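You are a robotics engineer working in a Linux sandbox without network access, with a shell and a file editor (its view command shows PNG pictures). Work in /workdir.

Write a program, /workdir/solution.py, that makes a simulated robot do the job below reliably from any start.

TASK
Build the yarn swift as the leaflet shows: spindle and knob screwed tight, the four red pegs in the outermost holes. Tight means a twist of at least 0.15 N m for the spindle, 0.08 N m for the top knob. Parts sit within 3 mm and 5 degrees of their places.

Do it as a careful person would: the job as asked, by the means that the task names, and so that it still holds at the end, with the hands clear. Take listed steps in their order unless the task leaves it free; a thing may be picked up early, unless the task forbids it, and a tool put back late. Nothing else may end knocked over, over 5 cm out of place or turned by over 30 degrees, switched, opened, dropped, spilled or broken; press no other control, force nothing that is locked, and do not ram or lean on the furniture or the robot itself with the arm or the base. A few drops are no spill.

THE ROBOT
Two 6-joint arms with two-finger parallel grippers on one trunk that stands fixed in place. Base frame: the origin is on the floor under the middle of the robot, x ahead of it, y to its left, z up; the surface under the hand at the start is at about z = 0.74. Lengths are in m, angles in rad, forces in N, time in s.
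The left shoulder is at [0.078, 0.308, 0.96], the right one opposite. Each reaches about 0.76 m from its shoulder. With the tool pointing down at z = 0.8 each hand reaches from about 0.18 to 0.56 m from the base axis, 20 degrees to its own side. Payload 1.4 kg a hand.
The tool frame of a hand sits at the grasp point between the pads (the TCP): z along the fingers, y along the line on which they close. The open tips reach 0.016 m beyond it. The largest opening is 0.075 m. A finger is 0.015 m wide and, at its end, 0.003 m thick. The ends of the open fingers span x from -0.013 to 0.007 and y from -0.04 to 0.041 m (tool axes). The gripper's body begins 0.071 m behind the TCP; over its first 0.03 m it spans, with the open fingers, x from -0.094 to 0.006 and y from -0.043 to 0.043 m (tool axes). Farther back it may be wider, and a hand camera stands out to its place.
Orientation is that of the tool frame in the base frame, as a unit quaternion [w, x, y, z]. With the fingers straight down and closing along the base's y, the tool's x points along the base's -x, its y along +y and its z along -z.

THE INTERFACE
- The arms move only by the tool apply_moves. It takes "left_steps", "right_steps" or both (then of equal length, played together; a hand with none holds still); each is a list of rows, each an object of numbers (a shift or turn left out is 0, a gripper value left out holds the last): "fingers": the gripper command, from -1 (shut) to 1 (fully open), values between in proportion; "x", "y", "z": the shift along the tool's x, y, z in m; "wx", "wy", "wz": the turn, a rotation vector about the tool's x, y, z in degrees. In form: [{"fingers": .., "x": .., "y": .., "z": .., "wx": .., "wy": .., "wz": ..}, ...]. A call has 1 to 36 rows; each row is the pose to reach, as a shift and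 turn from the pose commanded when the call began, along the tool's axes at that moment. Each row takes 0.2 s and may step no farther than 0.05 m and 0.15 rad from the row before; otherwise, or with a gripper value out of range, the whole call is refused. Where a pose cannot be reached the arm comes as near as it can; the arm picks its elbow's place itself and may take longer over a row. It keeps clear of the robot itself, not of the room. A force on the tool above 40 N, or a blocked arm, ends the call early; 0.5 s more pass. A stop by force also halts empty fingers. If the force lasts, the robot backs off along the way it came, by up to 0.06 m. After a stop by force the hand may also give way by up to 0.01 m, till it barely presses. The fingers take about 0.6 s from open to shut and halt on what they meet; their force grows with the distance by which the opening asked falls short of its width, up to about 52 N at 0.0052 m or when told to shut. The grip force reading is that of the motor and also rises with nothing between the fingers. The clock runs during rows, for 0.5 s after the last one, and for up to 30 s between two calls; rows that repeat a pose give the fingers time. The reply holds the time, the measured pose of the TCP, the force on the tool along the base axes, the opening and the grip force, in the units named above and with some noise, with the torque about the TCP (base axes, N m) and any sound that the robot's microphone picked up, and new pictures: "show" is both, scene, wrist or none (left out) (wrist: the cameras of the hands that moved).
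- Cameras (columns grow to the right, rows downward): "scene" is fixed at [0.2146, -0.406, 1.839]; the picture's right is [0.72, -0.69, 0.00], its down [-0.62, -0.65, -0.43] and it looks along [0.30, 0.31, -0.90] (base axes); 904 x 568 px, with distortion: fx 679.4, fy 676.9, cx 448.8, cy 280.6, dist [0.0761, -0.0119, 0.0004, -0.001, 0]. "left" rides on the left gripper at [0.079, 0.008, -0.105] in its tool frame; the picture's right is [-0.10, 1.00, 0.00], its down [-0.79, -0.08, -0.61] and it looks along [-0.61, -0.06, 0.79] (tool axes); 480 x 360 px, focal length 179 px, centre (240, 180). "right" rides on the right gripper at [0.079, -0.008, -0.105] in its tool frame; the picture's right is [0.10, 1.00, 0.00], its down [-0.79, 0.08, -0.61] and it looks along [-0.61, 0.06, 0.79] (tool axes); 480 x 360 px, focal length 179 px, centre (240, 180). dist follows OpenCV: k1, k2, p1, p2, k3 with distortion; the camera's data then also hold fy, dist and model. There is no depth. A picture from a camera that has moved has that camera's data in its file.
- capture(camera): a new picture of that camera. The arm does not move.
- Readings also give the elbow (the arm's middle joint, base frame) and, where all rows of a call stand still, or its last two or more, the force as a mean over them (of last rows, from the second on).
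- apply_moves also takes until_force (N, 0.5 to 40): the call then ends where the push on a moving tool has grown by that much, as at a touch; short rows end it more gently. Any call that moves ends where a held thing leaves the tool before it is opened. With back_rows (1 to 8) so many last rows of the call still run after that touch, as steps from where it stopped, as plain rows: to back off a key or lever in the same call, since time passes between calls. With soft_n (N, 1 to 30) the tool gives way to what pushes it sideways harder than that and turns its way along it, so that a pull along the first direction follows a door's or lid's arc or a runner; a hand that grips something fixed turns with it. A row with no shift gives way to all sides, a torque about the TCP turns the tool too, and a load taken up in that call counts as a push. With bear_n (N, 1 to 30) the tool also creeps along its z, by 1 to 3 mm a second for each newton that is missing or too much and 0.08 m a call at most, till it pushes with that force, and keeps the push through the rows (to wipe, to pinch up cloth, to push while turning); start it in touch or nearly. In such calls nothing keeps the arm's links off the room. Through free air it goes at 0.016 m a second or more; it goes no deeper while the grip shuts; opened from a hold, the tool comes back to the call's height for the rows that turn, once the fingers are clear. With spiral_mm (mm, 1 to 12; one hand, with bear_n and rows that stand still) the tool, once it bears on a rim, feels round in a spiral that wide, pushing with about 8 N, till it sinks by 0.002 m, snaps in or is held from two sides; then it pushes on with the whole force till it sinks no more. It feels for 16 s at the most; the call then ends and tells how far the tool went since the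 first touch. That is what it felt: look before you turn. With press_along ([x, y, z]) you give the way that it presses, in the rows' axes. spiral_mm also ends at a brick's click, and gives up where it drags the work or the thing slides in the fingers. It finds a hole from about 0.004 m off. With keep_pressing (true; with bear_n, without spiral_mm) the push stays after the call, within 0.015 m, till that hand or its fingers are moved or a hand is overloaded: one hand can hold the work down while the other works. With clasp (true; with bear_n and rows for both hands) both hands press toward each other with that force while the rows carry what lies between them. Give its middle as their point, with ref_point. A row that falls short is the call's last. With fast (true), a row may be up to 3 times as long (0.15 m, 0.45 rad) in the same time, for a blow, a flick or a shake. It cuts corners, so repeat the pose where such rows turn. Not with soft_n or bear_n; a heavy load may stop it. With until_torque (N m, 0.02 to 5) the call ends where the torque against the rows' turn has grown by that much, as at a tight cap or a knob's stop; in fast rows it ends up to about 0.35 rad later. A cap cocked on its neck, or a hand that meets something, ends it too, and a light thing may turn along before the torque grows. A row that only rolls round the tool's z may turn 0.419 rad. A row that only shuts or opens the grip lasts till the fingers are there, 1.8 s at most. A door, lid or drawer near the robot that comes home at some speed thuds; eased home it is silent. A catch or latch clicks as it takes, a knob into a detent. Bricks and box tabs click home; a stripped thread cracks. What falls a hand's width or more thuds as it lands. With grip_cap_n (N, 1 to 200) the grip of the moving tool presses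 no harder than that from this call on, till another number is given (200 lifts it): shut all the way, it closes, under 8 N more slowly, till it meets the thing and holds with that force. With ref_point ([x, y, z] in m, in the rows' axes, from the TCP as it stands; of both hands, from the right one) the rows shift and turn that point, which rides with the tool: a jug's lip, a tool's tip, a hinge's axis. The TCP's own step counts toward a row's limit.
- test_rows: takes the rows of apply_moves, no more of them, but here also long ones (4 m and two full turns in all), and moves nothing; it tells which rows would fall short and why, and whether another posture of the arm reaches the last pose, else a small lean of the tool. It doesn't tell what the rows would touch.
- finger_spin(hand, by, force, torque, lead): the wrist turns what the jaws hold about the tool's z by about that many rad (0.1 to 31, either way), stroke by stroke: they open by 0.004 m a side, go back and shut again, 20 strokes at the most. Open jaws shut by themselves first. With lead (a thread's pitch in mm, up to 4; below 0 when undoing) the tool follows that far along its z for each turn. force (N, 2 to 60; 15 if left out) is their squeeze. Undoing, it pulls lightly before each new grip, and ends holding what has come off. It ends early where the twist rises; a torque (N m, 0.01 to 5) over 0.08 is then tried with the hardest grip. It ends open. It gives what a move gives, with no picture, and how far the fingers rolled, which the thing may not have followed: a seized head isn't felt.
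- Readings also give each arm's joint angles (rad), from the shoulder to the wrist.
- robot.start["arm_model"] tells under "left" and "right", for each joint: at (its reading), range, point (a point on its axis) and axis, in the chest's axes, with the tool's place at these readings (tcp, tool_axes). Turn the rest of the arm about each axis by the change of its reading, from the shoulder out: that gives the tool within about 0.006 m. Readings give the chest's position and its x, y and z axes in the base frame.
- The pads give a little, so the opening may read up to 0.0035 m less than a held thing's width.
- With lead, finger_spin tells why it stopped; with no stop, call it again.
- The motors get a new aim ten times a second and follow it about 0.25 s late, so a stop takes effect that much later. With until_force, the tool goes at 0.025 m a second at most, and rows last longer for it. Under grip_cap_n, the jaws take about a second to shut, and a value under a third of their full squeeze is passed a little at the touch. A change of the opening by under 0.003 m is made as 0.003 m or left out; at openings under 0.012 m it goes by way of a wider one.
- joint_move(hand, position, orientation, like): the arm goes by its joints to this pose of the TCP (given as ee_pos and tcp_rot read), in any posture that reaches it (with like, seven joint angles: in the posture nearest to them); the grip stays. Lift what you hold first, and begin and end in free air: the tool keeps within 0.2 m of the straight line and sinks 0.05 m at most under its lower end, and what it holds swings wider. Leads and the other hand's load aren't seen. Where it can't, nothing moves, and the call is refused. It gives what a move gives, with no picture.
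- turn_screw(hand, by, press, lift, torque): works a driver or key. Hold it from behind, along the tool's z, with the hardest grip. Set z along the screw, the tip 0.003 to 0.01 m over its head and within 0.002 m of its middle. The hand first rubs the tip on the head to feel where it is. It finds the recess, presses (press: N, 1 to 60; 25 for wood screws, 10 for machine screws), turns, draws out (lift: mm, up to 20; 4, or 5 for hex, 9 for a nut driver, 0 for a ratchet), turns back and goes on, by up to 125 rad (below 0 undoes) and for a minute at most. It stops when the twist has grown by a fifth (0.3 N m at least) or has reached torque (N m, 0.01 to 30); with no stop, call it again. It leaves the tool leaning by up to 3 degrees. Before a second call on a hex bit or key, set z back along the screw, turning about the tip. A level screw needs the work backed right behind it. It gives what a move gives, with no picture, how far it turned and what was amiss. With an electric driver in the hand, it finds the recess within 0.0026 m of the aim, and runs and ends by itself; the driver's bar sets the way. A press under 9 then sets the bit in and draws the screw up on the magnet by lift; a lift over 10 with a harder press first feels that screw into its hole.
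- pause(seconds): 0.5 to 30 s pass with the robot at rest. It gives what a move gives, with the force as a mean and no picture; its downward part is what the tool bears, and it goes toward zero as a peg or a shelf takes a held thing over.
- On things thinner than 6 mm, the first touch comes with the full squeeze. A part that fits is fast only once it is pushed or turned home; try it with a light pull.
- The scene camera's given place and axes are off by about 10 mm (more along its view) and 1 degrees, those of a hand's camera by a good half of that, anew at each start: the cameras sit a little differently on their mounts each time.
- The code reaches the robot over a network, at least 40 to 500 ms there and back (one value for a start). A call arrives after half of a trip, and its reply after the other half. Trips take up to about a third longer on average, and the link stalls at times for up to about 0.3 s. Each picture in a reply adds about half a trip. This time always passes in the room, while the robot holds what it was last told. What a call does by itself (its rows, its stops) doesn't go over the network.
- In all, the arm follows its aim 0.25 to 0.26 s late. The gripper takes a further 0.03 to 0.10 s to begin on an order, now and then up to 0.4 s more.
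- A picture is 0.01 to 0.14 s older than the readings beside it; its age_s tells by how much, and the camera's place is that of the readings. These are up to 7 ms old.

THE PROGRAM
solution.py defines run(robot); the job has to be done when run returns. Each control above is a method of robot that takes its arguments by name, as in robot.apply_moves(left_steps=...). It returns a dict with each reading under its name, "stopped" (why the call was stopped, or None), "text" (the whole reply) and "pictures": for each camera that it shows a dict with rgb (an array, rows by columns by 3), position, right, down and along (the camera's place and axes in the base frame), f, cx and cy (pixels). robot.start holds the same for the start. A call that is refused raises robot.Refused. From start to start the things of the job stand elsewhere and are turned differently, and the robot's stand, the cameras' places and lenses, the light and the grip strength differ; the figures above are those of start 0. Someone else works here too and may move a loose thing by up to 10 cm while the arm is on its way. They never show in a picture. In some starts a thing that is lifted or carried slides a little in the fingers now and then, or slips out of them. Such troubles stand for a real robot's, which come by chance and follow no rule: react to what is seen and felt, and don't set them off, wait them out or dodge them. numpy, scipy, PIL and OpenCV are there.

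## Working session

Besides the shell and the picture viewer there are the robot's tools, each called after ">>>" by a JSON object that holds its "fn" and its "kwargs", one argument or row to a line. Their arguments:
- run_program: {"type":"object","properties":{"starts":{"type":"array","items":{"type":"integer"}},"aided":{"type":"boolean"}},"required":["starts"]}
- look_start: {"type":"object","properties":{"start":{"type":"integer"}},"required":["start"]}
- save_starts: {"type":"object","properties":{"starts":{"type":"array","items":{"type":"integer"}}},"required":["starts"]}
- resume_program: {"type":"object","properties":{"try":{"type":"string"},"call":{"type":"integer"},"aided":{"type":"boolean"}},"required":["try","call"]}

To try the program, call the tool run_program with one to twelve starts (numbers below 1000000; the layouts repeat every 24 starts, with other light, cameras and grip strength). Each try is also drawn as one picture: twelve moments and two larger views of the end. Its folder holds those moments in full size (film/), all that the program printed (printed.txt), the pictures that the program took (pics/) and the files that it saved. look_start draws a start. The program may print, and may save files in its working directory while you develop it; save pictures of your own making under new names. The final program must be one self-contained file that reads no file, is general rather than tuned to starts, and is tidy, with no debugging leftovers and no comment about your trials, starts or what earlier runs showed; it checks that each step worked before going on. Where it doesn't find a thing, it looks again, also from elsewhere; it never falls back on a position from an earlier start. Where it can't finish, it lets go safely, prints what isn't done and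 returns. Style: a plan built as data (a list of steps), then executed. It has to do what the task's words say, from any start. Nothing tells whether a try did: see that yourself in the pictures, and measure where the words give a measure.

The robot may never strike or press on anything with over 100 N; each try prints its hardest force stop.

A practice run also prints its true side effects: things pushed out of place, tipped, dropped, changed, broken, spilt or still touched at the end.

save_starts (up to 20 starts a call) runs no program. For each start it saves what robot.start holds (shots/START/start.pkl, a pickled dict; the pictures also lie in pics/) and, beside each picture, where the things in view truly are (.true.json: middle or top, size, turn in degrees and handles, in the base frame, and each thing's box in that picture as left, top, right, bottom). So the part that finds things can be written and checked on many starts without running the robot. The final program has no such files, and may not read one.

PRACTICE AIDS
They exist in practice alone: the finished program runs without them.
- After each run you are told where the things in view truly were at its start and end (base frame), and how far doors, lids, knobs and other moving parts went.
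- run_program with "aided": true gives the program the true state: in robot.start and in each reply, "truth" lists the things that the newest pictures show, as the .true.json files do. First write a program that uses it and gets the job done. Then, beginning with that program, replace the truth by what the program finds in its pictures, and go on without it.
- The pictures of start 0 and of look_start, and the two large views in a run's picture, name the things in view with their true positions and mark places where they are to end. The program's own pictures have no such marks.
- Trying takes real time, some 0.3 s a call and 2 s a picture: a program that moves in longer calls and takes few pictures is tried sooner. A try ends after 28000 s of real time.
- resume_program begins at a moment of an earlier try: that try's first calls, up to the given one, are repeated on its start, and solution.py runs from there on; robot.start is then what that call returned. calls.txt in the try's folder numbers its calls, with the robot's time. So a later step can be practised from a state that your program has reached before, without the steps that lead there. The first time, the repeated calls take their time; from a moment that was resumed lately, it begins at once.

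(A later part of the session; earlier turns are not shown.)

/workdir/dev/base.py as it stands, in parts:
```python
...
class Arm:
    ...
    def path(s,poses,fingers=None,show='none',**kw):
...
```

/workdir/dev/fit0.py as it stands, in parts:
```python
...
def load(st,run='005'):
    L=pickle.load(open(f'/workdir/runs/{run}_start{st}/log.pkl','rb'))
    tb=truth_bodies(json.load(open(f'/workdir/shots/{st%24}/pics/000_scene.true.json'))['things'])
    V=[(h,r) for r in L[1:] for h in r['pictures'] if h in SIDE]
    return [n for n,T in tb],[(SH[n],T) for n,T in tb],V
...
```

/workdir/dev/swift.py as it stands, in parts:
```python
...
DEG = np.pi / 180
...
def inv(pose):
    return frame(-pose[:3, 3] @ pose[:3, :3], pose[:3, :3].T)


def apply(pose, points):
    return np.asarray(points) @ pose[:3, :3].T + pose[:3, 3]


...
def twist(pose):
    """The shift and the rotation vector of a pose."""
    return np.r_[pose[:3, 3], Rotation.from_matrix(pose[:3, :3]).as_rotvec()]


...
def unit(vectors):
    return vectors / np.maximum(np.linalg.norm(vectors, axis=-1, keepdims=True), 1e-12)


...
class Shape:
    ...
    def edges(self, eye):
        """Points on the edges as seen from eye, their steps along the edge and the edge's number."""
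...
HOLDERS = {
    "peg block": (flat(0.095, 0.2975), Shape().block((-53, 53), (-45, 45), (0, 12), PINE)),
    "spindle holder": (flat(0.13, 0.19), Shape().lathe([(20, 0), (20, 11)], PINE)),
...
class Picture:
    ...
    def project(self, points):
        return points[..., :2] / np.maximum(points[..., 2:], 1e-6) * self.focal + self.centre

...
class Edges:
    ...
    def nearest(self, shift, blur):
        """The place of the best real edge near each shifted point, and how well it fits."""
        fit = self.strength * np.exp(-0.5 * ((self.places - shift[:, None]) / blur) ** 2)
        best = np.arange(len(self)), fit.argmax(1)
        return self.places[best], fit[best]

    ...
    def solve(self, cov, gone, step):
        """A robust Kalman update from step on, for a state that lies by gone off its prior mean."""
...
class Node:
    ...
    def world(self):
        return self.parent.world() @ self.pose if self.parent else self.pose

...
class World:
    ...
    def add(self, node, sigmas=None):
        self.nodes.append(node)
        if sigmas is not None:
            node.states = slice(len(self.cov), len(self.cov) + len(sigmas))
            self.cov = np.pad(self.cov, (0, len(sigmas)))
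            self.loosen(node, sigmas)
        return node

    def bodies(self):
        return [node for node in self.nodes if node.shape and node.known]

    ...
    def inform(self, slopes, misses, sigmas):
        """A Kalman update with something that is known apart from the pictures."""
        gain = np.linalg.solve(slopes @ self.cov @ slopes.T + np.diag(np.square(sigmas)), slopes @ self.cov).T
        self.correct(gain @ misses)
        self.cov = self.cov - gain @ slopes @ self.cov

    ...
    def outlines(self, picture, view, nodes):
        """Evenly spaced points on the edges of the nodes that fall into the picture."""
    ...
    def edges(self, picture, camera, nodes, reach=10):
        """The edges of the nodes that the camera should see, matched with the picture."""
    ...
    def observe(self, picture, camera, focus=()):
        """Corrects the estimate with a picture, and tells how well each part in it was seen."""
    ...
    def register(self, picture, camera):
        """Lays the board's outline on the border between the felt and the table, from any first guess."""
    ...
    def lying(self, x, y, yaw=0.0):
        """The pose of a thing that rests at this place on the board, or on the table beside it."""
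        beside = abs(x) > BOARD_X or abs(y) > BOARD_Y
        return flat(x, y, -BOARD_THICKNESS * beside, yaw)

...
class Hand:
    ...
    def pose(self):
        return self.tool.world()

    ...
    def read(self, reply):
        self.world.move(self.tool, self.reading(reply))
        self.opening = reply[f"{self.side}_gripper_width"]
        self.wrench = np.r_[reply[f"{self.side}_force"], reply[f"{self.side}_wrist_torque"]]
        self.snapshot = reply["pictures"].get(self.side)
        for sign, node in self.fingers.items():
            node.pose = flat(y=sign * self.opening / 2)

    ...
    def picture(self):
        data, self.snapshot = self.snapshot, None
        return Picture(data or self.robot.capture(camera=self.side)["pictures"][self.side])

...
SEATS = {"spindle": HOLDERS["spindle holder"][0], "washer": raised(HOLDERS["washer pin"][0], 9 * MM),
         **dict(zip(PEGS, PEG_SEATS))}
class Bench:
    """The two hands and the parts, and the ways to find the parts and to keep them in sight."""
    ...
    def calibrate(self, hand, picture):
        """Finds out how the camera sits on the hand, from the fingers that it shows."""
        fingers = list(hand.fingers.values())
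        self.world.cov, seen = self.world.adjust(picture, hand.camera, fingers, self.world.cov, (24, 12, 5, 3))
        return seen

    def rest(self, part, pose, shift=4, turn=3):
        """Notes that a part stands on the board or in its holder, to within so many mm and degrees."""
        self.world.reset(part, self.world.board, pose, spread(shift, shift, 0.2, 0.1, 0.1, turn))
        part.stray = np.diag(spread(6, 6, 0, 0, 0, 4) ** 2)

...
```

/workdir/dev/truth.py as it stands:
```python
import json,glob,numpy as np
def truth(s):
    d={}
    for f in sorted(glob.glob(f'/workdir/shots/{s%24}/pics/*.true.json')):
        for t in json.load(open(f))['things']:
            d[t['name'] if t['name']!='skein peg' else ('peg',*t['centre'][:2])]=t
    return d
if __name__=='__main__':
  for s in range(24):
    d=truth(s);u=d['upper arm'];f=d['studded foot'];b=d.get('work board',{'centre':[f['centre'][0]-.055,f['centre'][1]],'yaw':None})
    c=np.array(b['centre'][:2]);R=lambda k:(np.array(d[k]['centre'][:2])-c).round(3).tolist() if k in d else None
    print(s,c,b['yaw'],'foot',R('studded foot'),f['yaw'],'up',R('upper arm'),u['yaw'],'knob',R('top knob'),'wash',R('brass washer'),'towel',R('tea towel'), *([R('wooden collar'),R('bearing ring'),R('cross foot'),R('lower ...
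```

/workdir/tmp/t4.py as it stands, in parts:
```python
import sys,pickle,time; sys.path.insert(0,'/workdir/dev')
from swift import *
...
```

View /workdir/tmp/w.png

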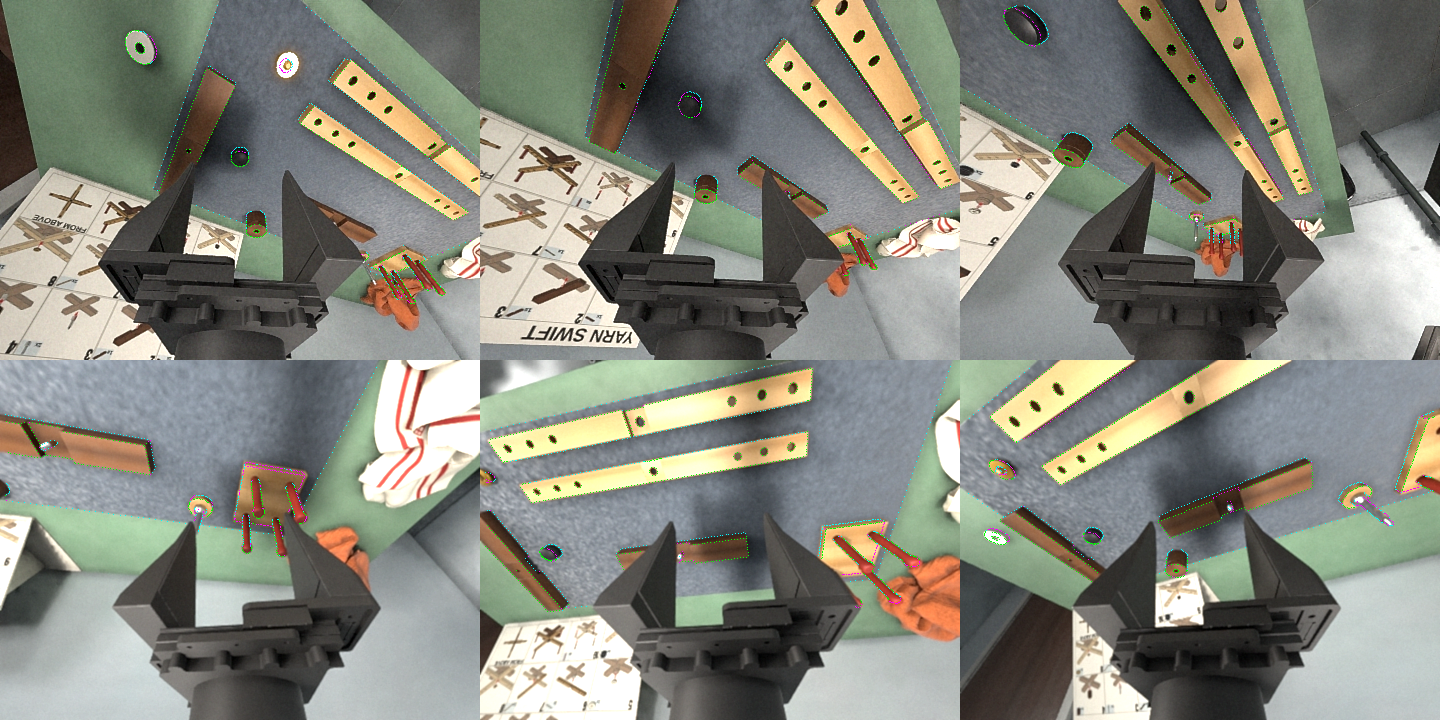

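```bash
cd /workdir && cat > dev/resid.py <<'E'
"""per-edge residual statistics: how far each model edge should move"""
import sys,pickle,time; sys.path.insert(0,'/workdir/dev')
from swift import *
from collections import defaultdict
np.set_printoptions(precision=2,suppress=True,linewidth=200)
ACC=defaultdict(list)
def collect(W,pic,cam,nodes=None,near=.3):
    nodes=nodes or [W.board,*W.holders]+[n for n in W.bodies() if n.kind]
    e=W.edges(pic,cam,nodes,4)
    if not len(e): return
    view=cam.world();pts,nor,own,lines=W.outlines(pic,view,nodes);px=pic.project(pts)
    idx={tuple(p.round(6)):i for i,p in enumerate(px)}
    pl,fit=e.nearest(np.zeros(len(e)),1.5)
    for p,r,f in zip(e.pixels,pl,fit):
        i=idx[tuple(p.round(6))];n=W.nodes[own[i]];P=pts[i]
        if P[2]>near and n is not W.board: continue
        g=np.r_[nor[i],-(nor[i]@P[:2])/P[2]]*pic.focal/P[2];S=inv(n.world())@view
        q=apply(S,P)*1e3;g=S[:3,:3]@g*1e-3;nm=n.name if n.name[:4]!='peg ' or n.name=='peg block' else 'peg'
        k=lines[i]%1000
        if not n.shape.lofts:
            rad=np.hypot(*q[:2]);ft=[g[:2]@q[:2]/rad,g[2]]
            key=(nm,'circle',round(rad,1),round(q[2],1)) if k<len(n.shape.lines) else (nm,'side',0,int(q[2]//8*8))
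        elif k<len(n.shape.lines):
            a=n.shape.lines[k][0]*1e3;ft=list(g)
            key=(nm,'line',*a.mean(0).round(0).tolist(),'xyz'[abs(a[-1]-a[0]).argmax()])
            if np.ptp(a,axis=0).round(1).astype(bool).sum()>1:
                c=min([h[0]*1e3 for h in n.shape.holes]+[0],key=lambda x:abs(x-q[0]));d=q[:2]-[c,0];ft=[g[:2]@unit(d),g[2]];key=(nm,'hole',abs(round(c)),round(q[2]))
        else: continue
        ACC[key].append((*ft,r,f))
def report(names=None,least=60):
    for key in sorted(ACC,key=str):
        a=np.array(ACC[key])
        if len(a)<least or names and key[0] not in names: continue
        ok=a[:,-1]>.25;X,r=a[ok,:-2],a[ok,-2];w=np.ones(len(r))
        if ok.sum()<10: print(key,len(a),'unseen');continue
        for _ in range(6):
            x=np.linalg.solve(X.T*w@X+3*np.eye(X.shape[1]),X.T*w@r);w=1/(1+((r-X@x)/.4)**2)
        print(*key,'n',len(a),'seen %.2f'%ok.mean(),'move',x,'mad %.2f'%np.median(abs(r-X@x)))
E
cat > tmp/t6.py <<'E'
import sys; sys.path.insert(0,'/workdir/dev')
from resid import *
from truth import truth
class R: pass
NAMES={'collar':'wooden collar','ring':'bearing ring','washer':'brass washer','knob':'top knob'}
for s in (8,9,1):
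    L=pickle.load(open(f'runs/005_start{s}/log.pkl','rb'));robot=R();robot.start=L[0]
    b=Bench(robot);W=b.world;H={h.side:h for h in b.hands}
    for h in H.values():
        pic=h.picture();b.calibrate(h,pic)
        if h.side=='right': W.register(pic,h.camera)
    T=truth(s)
    for k,n in b.parts.items():
        if k in SEATS: b.rest(n,SEATS[k],.2)
        else:
            t=T[NAMES.get(k,k)];b.rest(n,W.lying(t['centre'][0]-.43,t['centre'][1],t['yaw']*DEG),.4,.3)
    first=set();sh=[]
    for r in L[1:]:
        for h in H.values(): h.read(r)
        for side in r['pictures']:
            if side=='scene': continue
            h=H[side];pic=h.picture()
            if side not in first: W.register(pic,h.camera);first.add(side)
            before=h.pose;seen=W.observe(pic,h.camera)
            share=sum(v.count*v.share for v in seen.values())/sum(v.count for v in seen.values());sh.append((share,*(twist(inv(before)@h.pose)*1e3)))
            if any(v.strayed for v in seen.values()): print('strayed',[n.name for n,v in seen.items() if v.strayed])
            collect(W,pic,h.camera)
    sh=np.array(sh);print(s,'share',sh[:,0].min(),sh[:,0].mean(),'corr',np.median(abs(sh[:,1:]),0),{k:(n.pose[:3,3]*1e3).round(1).tolist() for k,n in list(b.parts.items())[:8]})
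report(sys.argv[1:])
E
python tmp/t6.py
```

```text
strayed ['lower arm']
strayed ['washer']
strayed ['lower arm']
8 share 0.5778732545649838 0.8567342558548644 corr [1.14 0.76 0.68 2.94 3.55 2.11] {'studded foot': [55.2, 0.2, -0.1], 'cross foot': [45.0, -335.5, 0.3], 'lower arm': [-152.0, 0.3, 1.2], 'upper arm': [-92.0, 0.2, 1.0], 'collar': [125.5, -152.2, -0.2], 'ring': [120.3, -265.4, 0.0], 'washer': [-125.5, -270.5, 9.3], 'knob': [19.9, -255.5, 0.5]}
9 share 0.37679558011049724 0.855395111847725 corr [1.01 0.93 0.45 3.01 3.37 2.52] {'studded foot': [54.9, 0.2, 0.0], 'cross foot': [44.7, -335.4, 0.5], 'lower arm': [-152.2, 0.5, 0.9], 'upper arm': [-92.1, 0.5, 0.8], 'collar': [146.2, -112.0, -0.1], 'ring': [41.8, -404.5, -7.8], 'washer': [-125.6, -270.1, 9.4], 'knob': [19.5, -255.2, 1.1]}
strayed ['peg 1']
1 share 0.6616052060737527 0.865298559980791 corr [0.98 0.95 0.39 2.89 3.3  2.82] {'studded foot': [55.1, 0.1, -0.1], 'cross foot': [81.9, -352.8, 0.0], 'lower arm': [-152.1, 0.4, 1.2], 'upper arm': [-92.0, 0.3, 1.0], 'collar': [126.1, -158.3, -0.0], 'ring': [-65.2, -438.8, -7.8], 'washer': [-125.4, -270.5, 9.1], 'knob': [19.6, -255.3, 0.8]}
board line -180.0 0.0 -8.0 y n 954 seen 0.99 move [ 0.17  0.   -0.01] mad 0.30
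board line -180.0 0.0 0.0 y n 4423 seen 0.95 move [ 0.14  0.   -0.28] mad 0.32
board line 0.0 -370.0 0.0 x n 946 seen 0.98 move [-0.   -0.28 -0.27] mad 0.28
board line 0.0 370.0 0.0 x n 2249 seen 0.95 move [-0.   -0.1  -0.26] mad 0.34
board line 180.0 0.0 0.0 y n 5974 seen 0.98 move [-0.12  0.   -0.94] mad 0.24
collar circle 22.0 -0.0 n 2029 seen 0.95 move [-0.06  1.  ] mad 0.12
collar circle 22.0 40.0 n 4215 seen 0.96 move [-0.06 -0.2 ] mad 0.16
collar circle 5.7 40.0 n 1231 seen 0.98 move [-0.49  0.43] mad 0.12
collar side 0 0 n 350 seen 0.96 move [-0.11 -0.  ] mad 0.16
collar side 0 16 n 414 seen 0.98 move [-0.12  0.  ] mad 0.12
collar side 0 24 n 438 seen 0.99 move [-0.1 -0. ] mad 0.11
collar side 0 32 n 478 seen 0.99 move [0.04 0.  ] mad 0.14
collar side 0 8 n 395 seen 0.97 move [-0.12  0.  ] mad 0.13
cross foot hole 0 20 n 192 seen 0.99 move [0.07 0.26] mad 0.14
cross foot line -0.0 -20.0 20.0 x n 1503 seen 0.95 move [ 0.    0.03 -0.07] mad 0.18
cross foot line -120.0 -20.0 10.0 z n 74 seen 0.99 move [ 0.07 -0.02  0.  ] mad 0.25
cross foot line -120.0 0.0 0.0 y n 164 seen 0.97 move [ 0.16 -0.    0.31] mad 0.20
cross foot line -120.0 0.0 20.0 y n 246 seen 0.94 move [-0.22 -0.   -0.08] mad 0.18
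cross foot line -120.0 20.0 10.0 z n 60 seen 0.82 move [-0.14 -0.13 -0.  ] mad 0.19
cross foot line -70.0 -20.0 0.0 x n 150 seen 0.98 move [-0.    0.05  0.26] mad 0.27
cross foot line -70.0 20.0 0.0 x n 607 seen 0.93 move [-0.    0.05  0.74] mad 0.14
cross foot line 0.0 -20.0 10.0 x n 108 seen 0.95 move [-0.    0.01  0.4 ] mad 0.18
cross foot line 0.0 20.0 10.0 x n 203 seen 0.75 move [ 0.   -0.56 -0.  ] mad 0.51
cross foot line 0.0 20.0 20.0 x n 1886 seen 0.99 move [-0.   -0.03 -0.07] mad 0.12
cross foot line 120.0 0.0 0.0 y n 90 seen 0.97 move [-0.05  0.    0.27] mad 0.17
cross foot line 120.0 0.0 20.0 y n 242 seen 0.95 move [ 0.   -0.    0.02] mad 0.12
cross foot line 120.0 20.0 10.0 z n 66 seen 0.94 move [-0.09  0.    0.  ] mad 0.12
cross foot line 70.0 -20.0 0.0 x n 326 seen 1.00 move [-0.    0.15  0.39] mad 0.17
cross foot line 70.0 20.0 0.0 x n 324 seen 0.95 move [-0.   -0.17  0.33] mad 0.18
knob circle 13.0 15.0 n 103 seen 0.98 move [0.22 0.27] mad 0.14
knob circle 15.0 -0.0 n 1598 seen 0.99 move [-0.52  0.16] mad 0.20
knob circle 15.0 14.0 n 2851 seen 0.81 move [-1.08  0.77] mad 0.43
knob side 0 0 n 351 seen 0.97 move [-0.04 -0.  ] mad 0.18
knob side 0 8 n 260 seen 0.93 move [-0.12  0.12] mad 0.23
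lower arm hole 0 9 n 583 seen 1.00 move [ 0.03 -0.18] mad 0.11
lower arm hole 120 18 n 1353 seen 1.00 move [0.05 0.06] mad 0.11
lower arm hole 155 18 n 1337 seen 1.00 move [0.05 0.03] mad 0.11
lower arm hole 190 18 n 1337 seen 1.00 move [0.07 0.01] mad 0.11
lower arm line -112.0 -14.0 18.0 x n 3195 seen 1.00 move [ 0.   -0.08  0.01] mad 0.07
lower arm line -112.0 14.0 18.0 x n 3195 seen 1.00 move [0.   0.13 0.02] mad 0.07
lower arm line -14.0 -0.0 18.0 y n 229 seen 0.97 move [ 0.04  0.   -0.01] mad 0.08
lower arm line -14.0 -0.0 9.0 y n 190 seen 0.90 move [ 0.14  0.   -0.09] mad 0.09
lower arm line -210.0 -0.0 0.0 y n 210 seen 0.75 move [ 0.29  0.   -0.24] mad 0.48
lower arm line -210.0 -0.0 18.0 y n 510 seen 1.00 move [-0.1  -0.   -0.05] mad 0.07
lower arm line -210.0 -14.0 9.0 z n 96 seen 0.98 move [0.21 0.16 0.  ] mad 0.34
lower arm line -210.0 14.0 9.0 z n 97 seen 0.88 move [ 0.05 -0.22  0.  ] mad 0.40
lower arm line 0.0 -14.0 0.0 x n 1815 seen 0.85 move [-0.    0.36 -1.  ] mad 0.27
lower arm line 0.0 -14.0 9.0 x n 312 seen 0.99 move [-0.    0.09 -0.34] mad 0.09
lower arm line 0.0 14.0 0.0 x n 4768 seen 0.85 move [-0.   -0.19  0.04] mad 0.19
lower arm line 0.0 14.0 9.0 x n 354 seen 0.99 move [-0.   -0.13 -0.25] mad 0.07
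lower arm line 112.0 -14.0 18.0 x n 3380 seen 1.00 move [-0.   -0.09  0.06] mad 0.07
lower arm line 112.0 14.0 18.0 x n 3808 seen 1.00 move [-0.    0.11 -0.02] mad 0.07
lower arm line 14.0 -0.0 18.0 y n 181 seen 0.98 move [-0.13 -0.    0.15] mad 0.08
lower arm line 14.0 -0.0 9.0 y n 126 seen 1.00 move [-0.2   0.    0.12] mad 0.06
lower arm line 210.0 -0.0 0.0 y n 163 seen 0.77 move [-0.19 -0.   -0.18] mad 0.32
lower arm line 210.0 -0.0 18.0 y n 526 seen 0.98 move [ 0.18 -0.   -0.02] mad 0.08
lower arm line 210.0 -14.0 9.0 z n 79 seen 0.96 move [-0.12  0.19  0.  ] mad 0.42
lower arm line 210.0 14.0 9.0 z n 113 seen 0.91 move [-0.   -0.13  0.  ] mad 0.30
peg block line -53.0 -45.0 6.0 z n 142 seen 0.63 move [-0.86 -0.81 -0.  ] mad 0.91
peg block line -53.0 0.0 0.0 y n 2007 seen 0.98 move [-0.85 -0.   -0.74] mad 0.22
peg block line -53.0 0.0 12.0 y n 1988 seen 0.89 move [-1.37 -0.    1.33] mad 0.17
peg block line -53.0 45.0 6.0 z n 118 seen 0.78 move [-0.57  0.82 -0.  ] mad 1.09
peg block line 0.0 -45.0 0.0 x n 1228 seen 0.96 move [ 0.   -1.62 -0.42] mad 0.28
peg block line 0.0 -45.0 12.0 x n 1663 seen 0.83 move [ 0.   -2.05  1.39] mad 0.16
peg block line 0.0 45.0 0.0 x n 150 seen 0.87 move [0.   0.42 0.23] mad 0.58
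peg block line 0.0 45.0 12.0 x n 725 seen 0.76 move [-0.    2.04  1.35] mad 0.30
peg block line 53.0 -45.0 6.0 z n 71 seen 0.76 move [ 0.21 -0.58  0.  ] mad 1.11
peg block line 53.0 0.0 12.0 y n 814 seen 0.85 move [ 1.61 -0.    1.35] mad 0.29
peg circle 4.0 96.0 n 782 seen 0.91 move [ 0.85 -0.62] mad 0.28
peg circle 5.5 82.0 n 147 seen 0.99 move [ 1.01 -0.28] mad 0.29
peg circle 6.5 20.0 n 891 seen 0.87 move [-0.05  1.09] mad 0.46
peg circle 7.0 88.0 n 621 seen 0.89 move [ 0.72 -1.3 ] mad 0.47
peg circle 7.0 92.0 n 1225 seen 0.96 move [ 0.27 -0.17] mad 0.44
peg side 0 16 n 436 seen 0.96 move [ 0.09 -0.02] mad 0.29
peg side 0 24 n 864 seen 0.99 move [0.3 0. ] mad 0.21
peg side 0 32 n 921 seen 0.99 move [0.33 0.01] mad 0.21
peg side 0 40 n 945 seen 1.00 move [0.34 0.01] mad 0.22
peg side 0 48 n 1008 seen 1.00 move [0.28 0.  ] mad 0.21
peg side 0 56 n 1031 seen 1.00 move [0.24 0.  ] mad 0.22
peg side 0 64 n 1080 seen 0.99 move [0.21 0.  ] mad 0.25
peg side 0 72 n 1114 seen 0.99 move [0.29 0.  ] mad 0.29
peg side 0 8 n 370 seen 0.64 move [ 1.22 -0.  ] mad 0.25
peg side 0 80 n 1059 seen 0.95 move [ 1.05 -0.5 ] mad 0.32
peg side 0 88 n 1116 seen 0.94 move [0.61 0.06] mad 0.37
ring circle 17.0 -0.0 n 622 seen 0.29 move [-1.63 -0.06] mad 0.62
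ring circle 17.0 8.0 n 1027 seen 1.00 move [-0.07 -0.12] mad 0.10
ring circle 5.7 8.0 n 437 seen 1.00 move [-0.53  0.33] mad 0.09
ring side 0 0 n 134 seen 0.96 move [-0.41  0.  ] mad 0.26
spindle holder circle 20.0 -0.0 n 1481 seen 0.91 move [-0.27  0.25] mad 0.20
spindle holder circle 20.0 11.0 n 2021 seen 0.98 move [-0.14  0.1 ] mad 0.17
spindle holder side 0 0 n 258 seen 0.97 move [-0.68  0.  ] mad 0.55
spindle holder side 0 8 n 100 seen 1.00 move [-0.35  0.  ] mad 0.20
spindle circle 10.0 20.0 n 946 seen 0.89 move [-0.06  0.86] mad 0.24
spindle circle 3.0 80.0 n 418 seen 0.68 move [-0.46 -0.96] mad 0.44
spindle circle 5.0 20.0 n 339 seen 0.61 move [-1.24  0.31] mad 0.90
spindle circle 5.0 70.0 n 388 seen 0.73 move [-0.13 -0.23] mad 0.26
spindle side 0 16 n 312 seen 0.79 move [-0.21 -0.  ] mad 0.35
spindle side 0 24 n 274 seen 0.71 move [-0.11  0.  ] mad 0.23
spindle side 0 32 n 365 seen 0.78 move [-0.12  0.  ] mad 0.19
spindle side 0 40 n 420 seen 0.82 move [-0.17 -0.  ] mad 0.19
spindle side 0 48 n 429 seen 0.85 move [-0.19  0.  ] mad 0.20
spindle side 0 56 n 448 seen 0.89 move [-0.18  0.  ] mad 0.21
spindle side 0 64 n 344 seen 0.79 move [-0.23  0.  ] mad 0.24
spindle side 0 72 n 377 seen 0.73 move [-0.75  0.  ] mad 0.63
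spindle side 0 8 n 217 seen 0.99 move [ 0.55 -0.  ] mad 0.29
studded foot hole 0 10 n 239 seen 0.91 move [-0.23  0.28] mad 0.17
studded foot hole 0 31 n 411 seen 0.78 move [-0.55 -0.62] mad 0.60
studded foot line -0.0 -20.0 0.0 x n 5048 seen 0.98 move [ 0.   -0.03  0.97] mad 0.10
studded foot line -120.0 -20.0 10.0 z n 221 seen 0.91 move [0.1  0.18 0.  ] mad 0.18
studded foot line -120.0 0.0 0.0 y n 411 seen 0.86 move [0.03 0.   0.31] mad 0.15
studded foot line -120.0 0.0 20.0 y n 773 seen 0.99 move [-0.01  0.    0.01] mad 0.11
studded foot line -120.0 20.0 10.0 z n 121 seen 0.97 move [ 0.21 -0.1   0.  ] mad 0.27
studded foot line -20.0 -20.0 15.0 z n 86 seen 0.71 move [-0.07  0.3  -0.  ] mad 0.28
studded foot line -20.0 0.0 10.0 y n 309 seen 0.89 move [-0.01  0.    0.25] mad 0.11
studded foot line -20.0 0.0 20.0 y n 401 seen 0.97 move [-0.22  0.   -0.18] mad 0.11
studded foot line -20.0 20.0 15.0 z n 67 seen 1.00 move [-0.27 -0.16  0.  ] mad 0.19
studded foot line -70.0 -20.0 20.0 x n 2246 seen 0.99 move [ 0.    0.26 -0.34] mad 0.08
studded foot line -70.0 20.0 20.0 x n 2165 seen 1.00 move [ 0.   -0.34  0.27] mad 0.12
studded foot line 0.0 -20.0 10.0 x n 773 seen 0.97 move [ 0.    0.   -0.15] mad 0.08
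studded foot line 0.0 20.0 0.0 x n 97 seen 0.84 move [-0.   -1.3   0.01] mad 0.46
studded foot line 0.0 20.0 10.0 x n 736 seen 0.98 move [ 0.   -0.08  0.12] mad 0.14
studded foot line 120.0 -20.0 10.0 z n 245 seen 0.85 move [-0.13  0.06  0.  ] mad 0.23
studded foot line 120.0 0.0 0.0 y n 452 seen 0.77 move [ 0.05 -0.    0.58] mad 0.24
studded foot line 120.0 0.0 20.0 y n 853 seen 0.95 move [-0.1  -0.    0.11] mad 0.14
studded foot line 120.0 20.0 10.0 z n 140 seen 0.89 move [-0.06 -0.33  0.  ] mad 0.19
studded foot line 20.0 -20.0 15.0 z n 80 seen 0.88 move [-0.07  0.12 -0.  ] mad 0.21
studded foot line 20.0 0.0 10.0 y n 317 seen 0.98 move [-0.35  0.    0.32] mad 0.10
studded foot line 20.0 0.0 20.0 y n 410 seen 1.00 move [ 0.15 -0.   -0.05] mad 0.10
studded foot line 20.0 20.0 15.0 z n 75 seen 0.96 move [ 0.14 -0.26 -0.  ] mad 0.19
studded foot line 70.0 -20.0 20.0 x n 2451 seen 0.99 move [ 0.    0.19 -0.31] mad 0.09
studded foot line 70.0 20.0 20.0 x n 2160 seen 0.99 move [ 0.   -0.26  0.18] mad 0.12
upper arm hole 0 18 n 964 seen 0.99 move [-0.06 -0.11] mad 0.11
upper arm hole 120 18 n 1621 seen 1.00 move [0.05 0.02] mad 0.11
upper arm hole 155 18 n 1674 seen 1.00 move [0.07 0.  ] mad 0.11
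upper arm hole 190 18 n 1564 seen 1.00 move [ 0.06 -0.01] mad 0.11
upper arm line -112.0 -14.0 0.0 x n 2117 seen 0.91 move [-0.    0.57 -1.08] mad 0.35
upper arm line -112.0 14.0 0.0 x n 1407 seen 0.90 move [-0.   -0.55 -0.65] mad 0.34
upper arm line -210.0 -0.0 0.0 y n 233 seen 0.81 move [ 0.21  0.   -0.22] mad 0.48
upper arm line -210.0 -0.0 18.0 y n 585 seen 1.00 move [-0.09 -0.   -0.03] mad 0.07
upper arm line -210.0 -14.0 9.0 z n 115 seen 0.92 move [0.12 0.19 0.  ] mad 0.31
upper arm line -210.0 14.0 9.0 z n 73 seen 0.89 move [ 0.12 -0.05  0.  ] mad 0.25
upper arm line 0.0 -14.0 18.0 x n 8162 seen 1.00 move [ 0.   -0.13  0.02] mad 0.08
upper arm line 0.0 -14.0 9.0 x n 329 seen 0.79 move [ 0.    0.66 -0.28] mad 0.47
upper arm line 0.0 14.0 18.0 x n 8961 seen 1.00 move [ 0.    0.12 -0.11] mad 0.08
upper arm line 0.0 14.0 9.0 x n 224 seen 0.80 move [-0.   -0.47 -0.04] mad 0.38
upper arm line 112.0 -14.0 0.0 x n 2518 seen 0.90 move [-0.    0.36 -0.73] mad 0.24
upper arm line 112.0 14.0 0.0 x n 1762 seen 0.85 move [-0.   -0.48 -0.61] mad 0.25
upper arm line 210.0 -0.0 0.0 y n 232 seen 0.78 move [-0.07  0.   -0.11] mad 0.25
upper arm line 210.0 -0.0 18.0 y n 654 seen 0.97 move [ 0.21 -0.   -0.08] mad 0.09
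upper arm line 210.0 -14.0 9.0 z n 131 seen 0.95 move [ 0.01  0.1  -0.  ] mad 0.32
upper arm line 210.0 14.0 9.0 z n 97 seen 0.93 move [-0.04 -0.03 -0.  ] mad 0.17
washer pin circle 4.0 17.0 n 657 seen 0.95 move [-0.8   0.13] mad 0.61
washer pin side 0 8 n 186 seen 0.96 move [0.4 0. ] mad 0.87
washer circle 13.5 0.0 n 1340 seen 0.94 move [-0.32  1.51] mad 0.42
washer circle 13.5 3.0 n 1967 seen 0.99 move [-0.22  0.06] mad 0.27
washer circle 5.7 3.0 n 842 seen 0.84 move [-0.31  0.18] mad 0.41
washer side 0 0 n 110 seen 1.00 move [-0.14 -0.  ] mad 0.44
```

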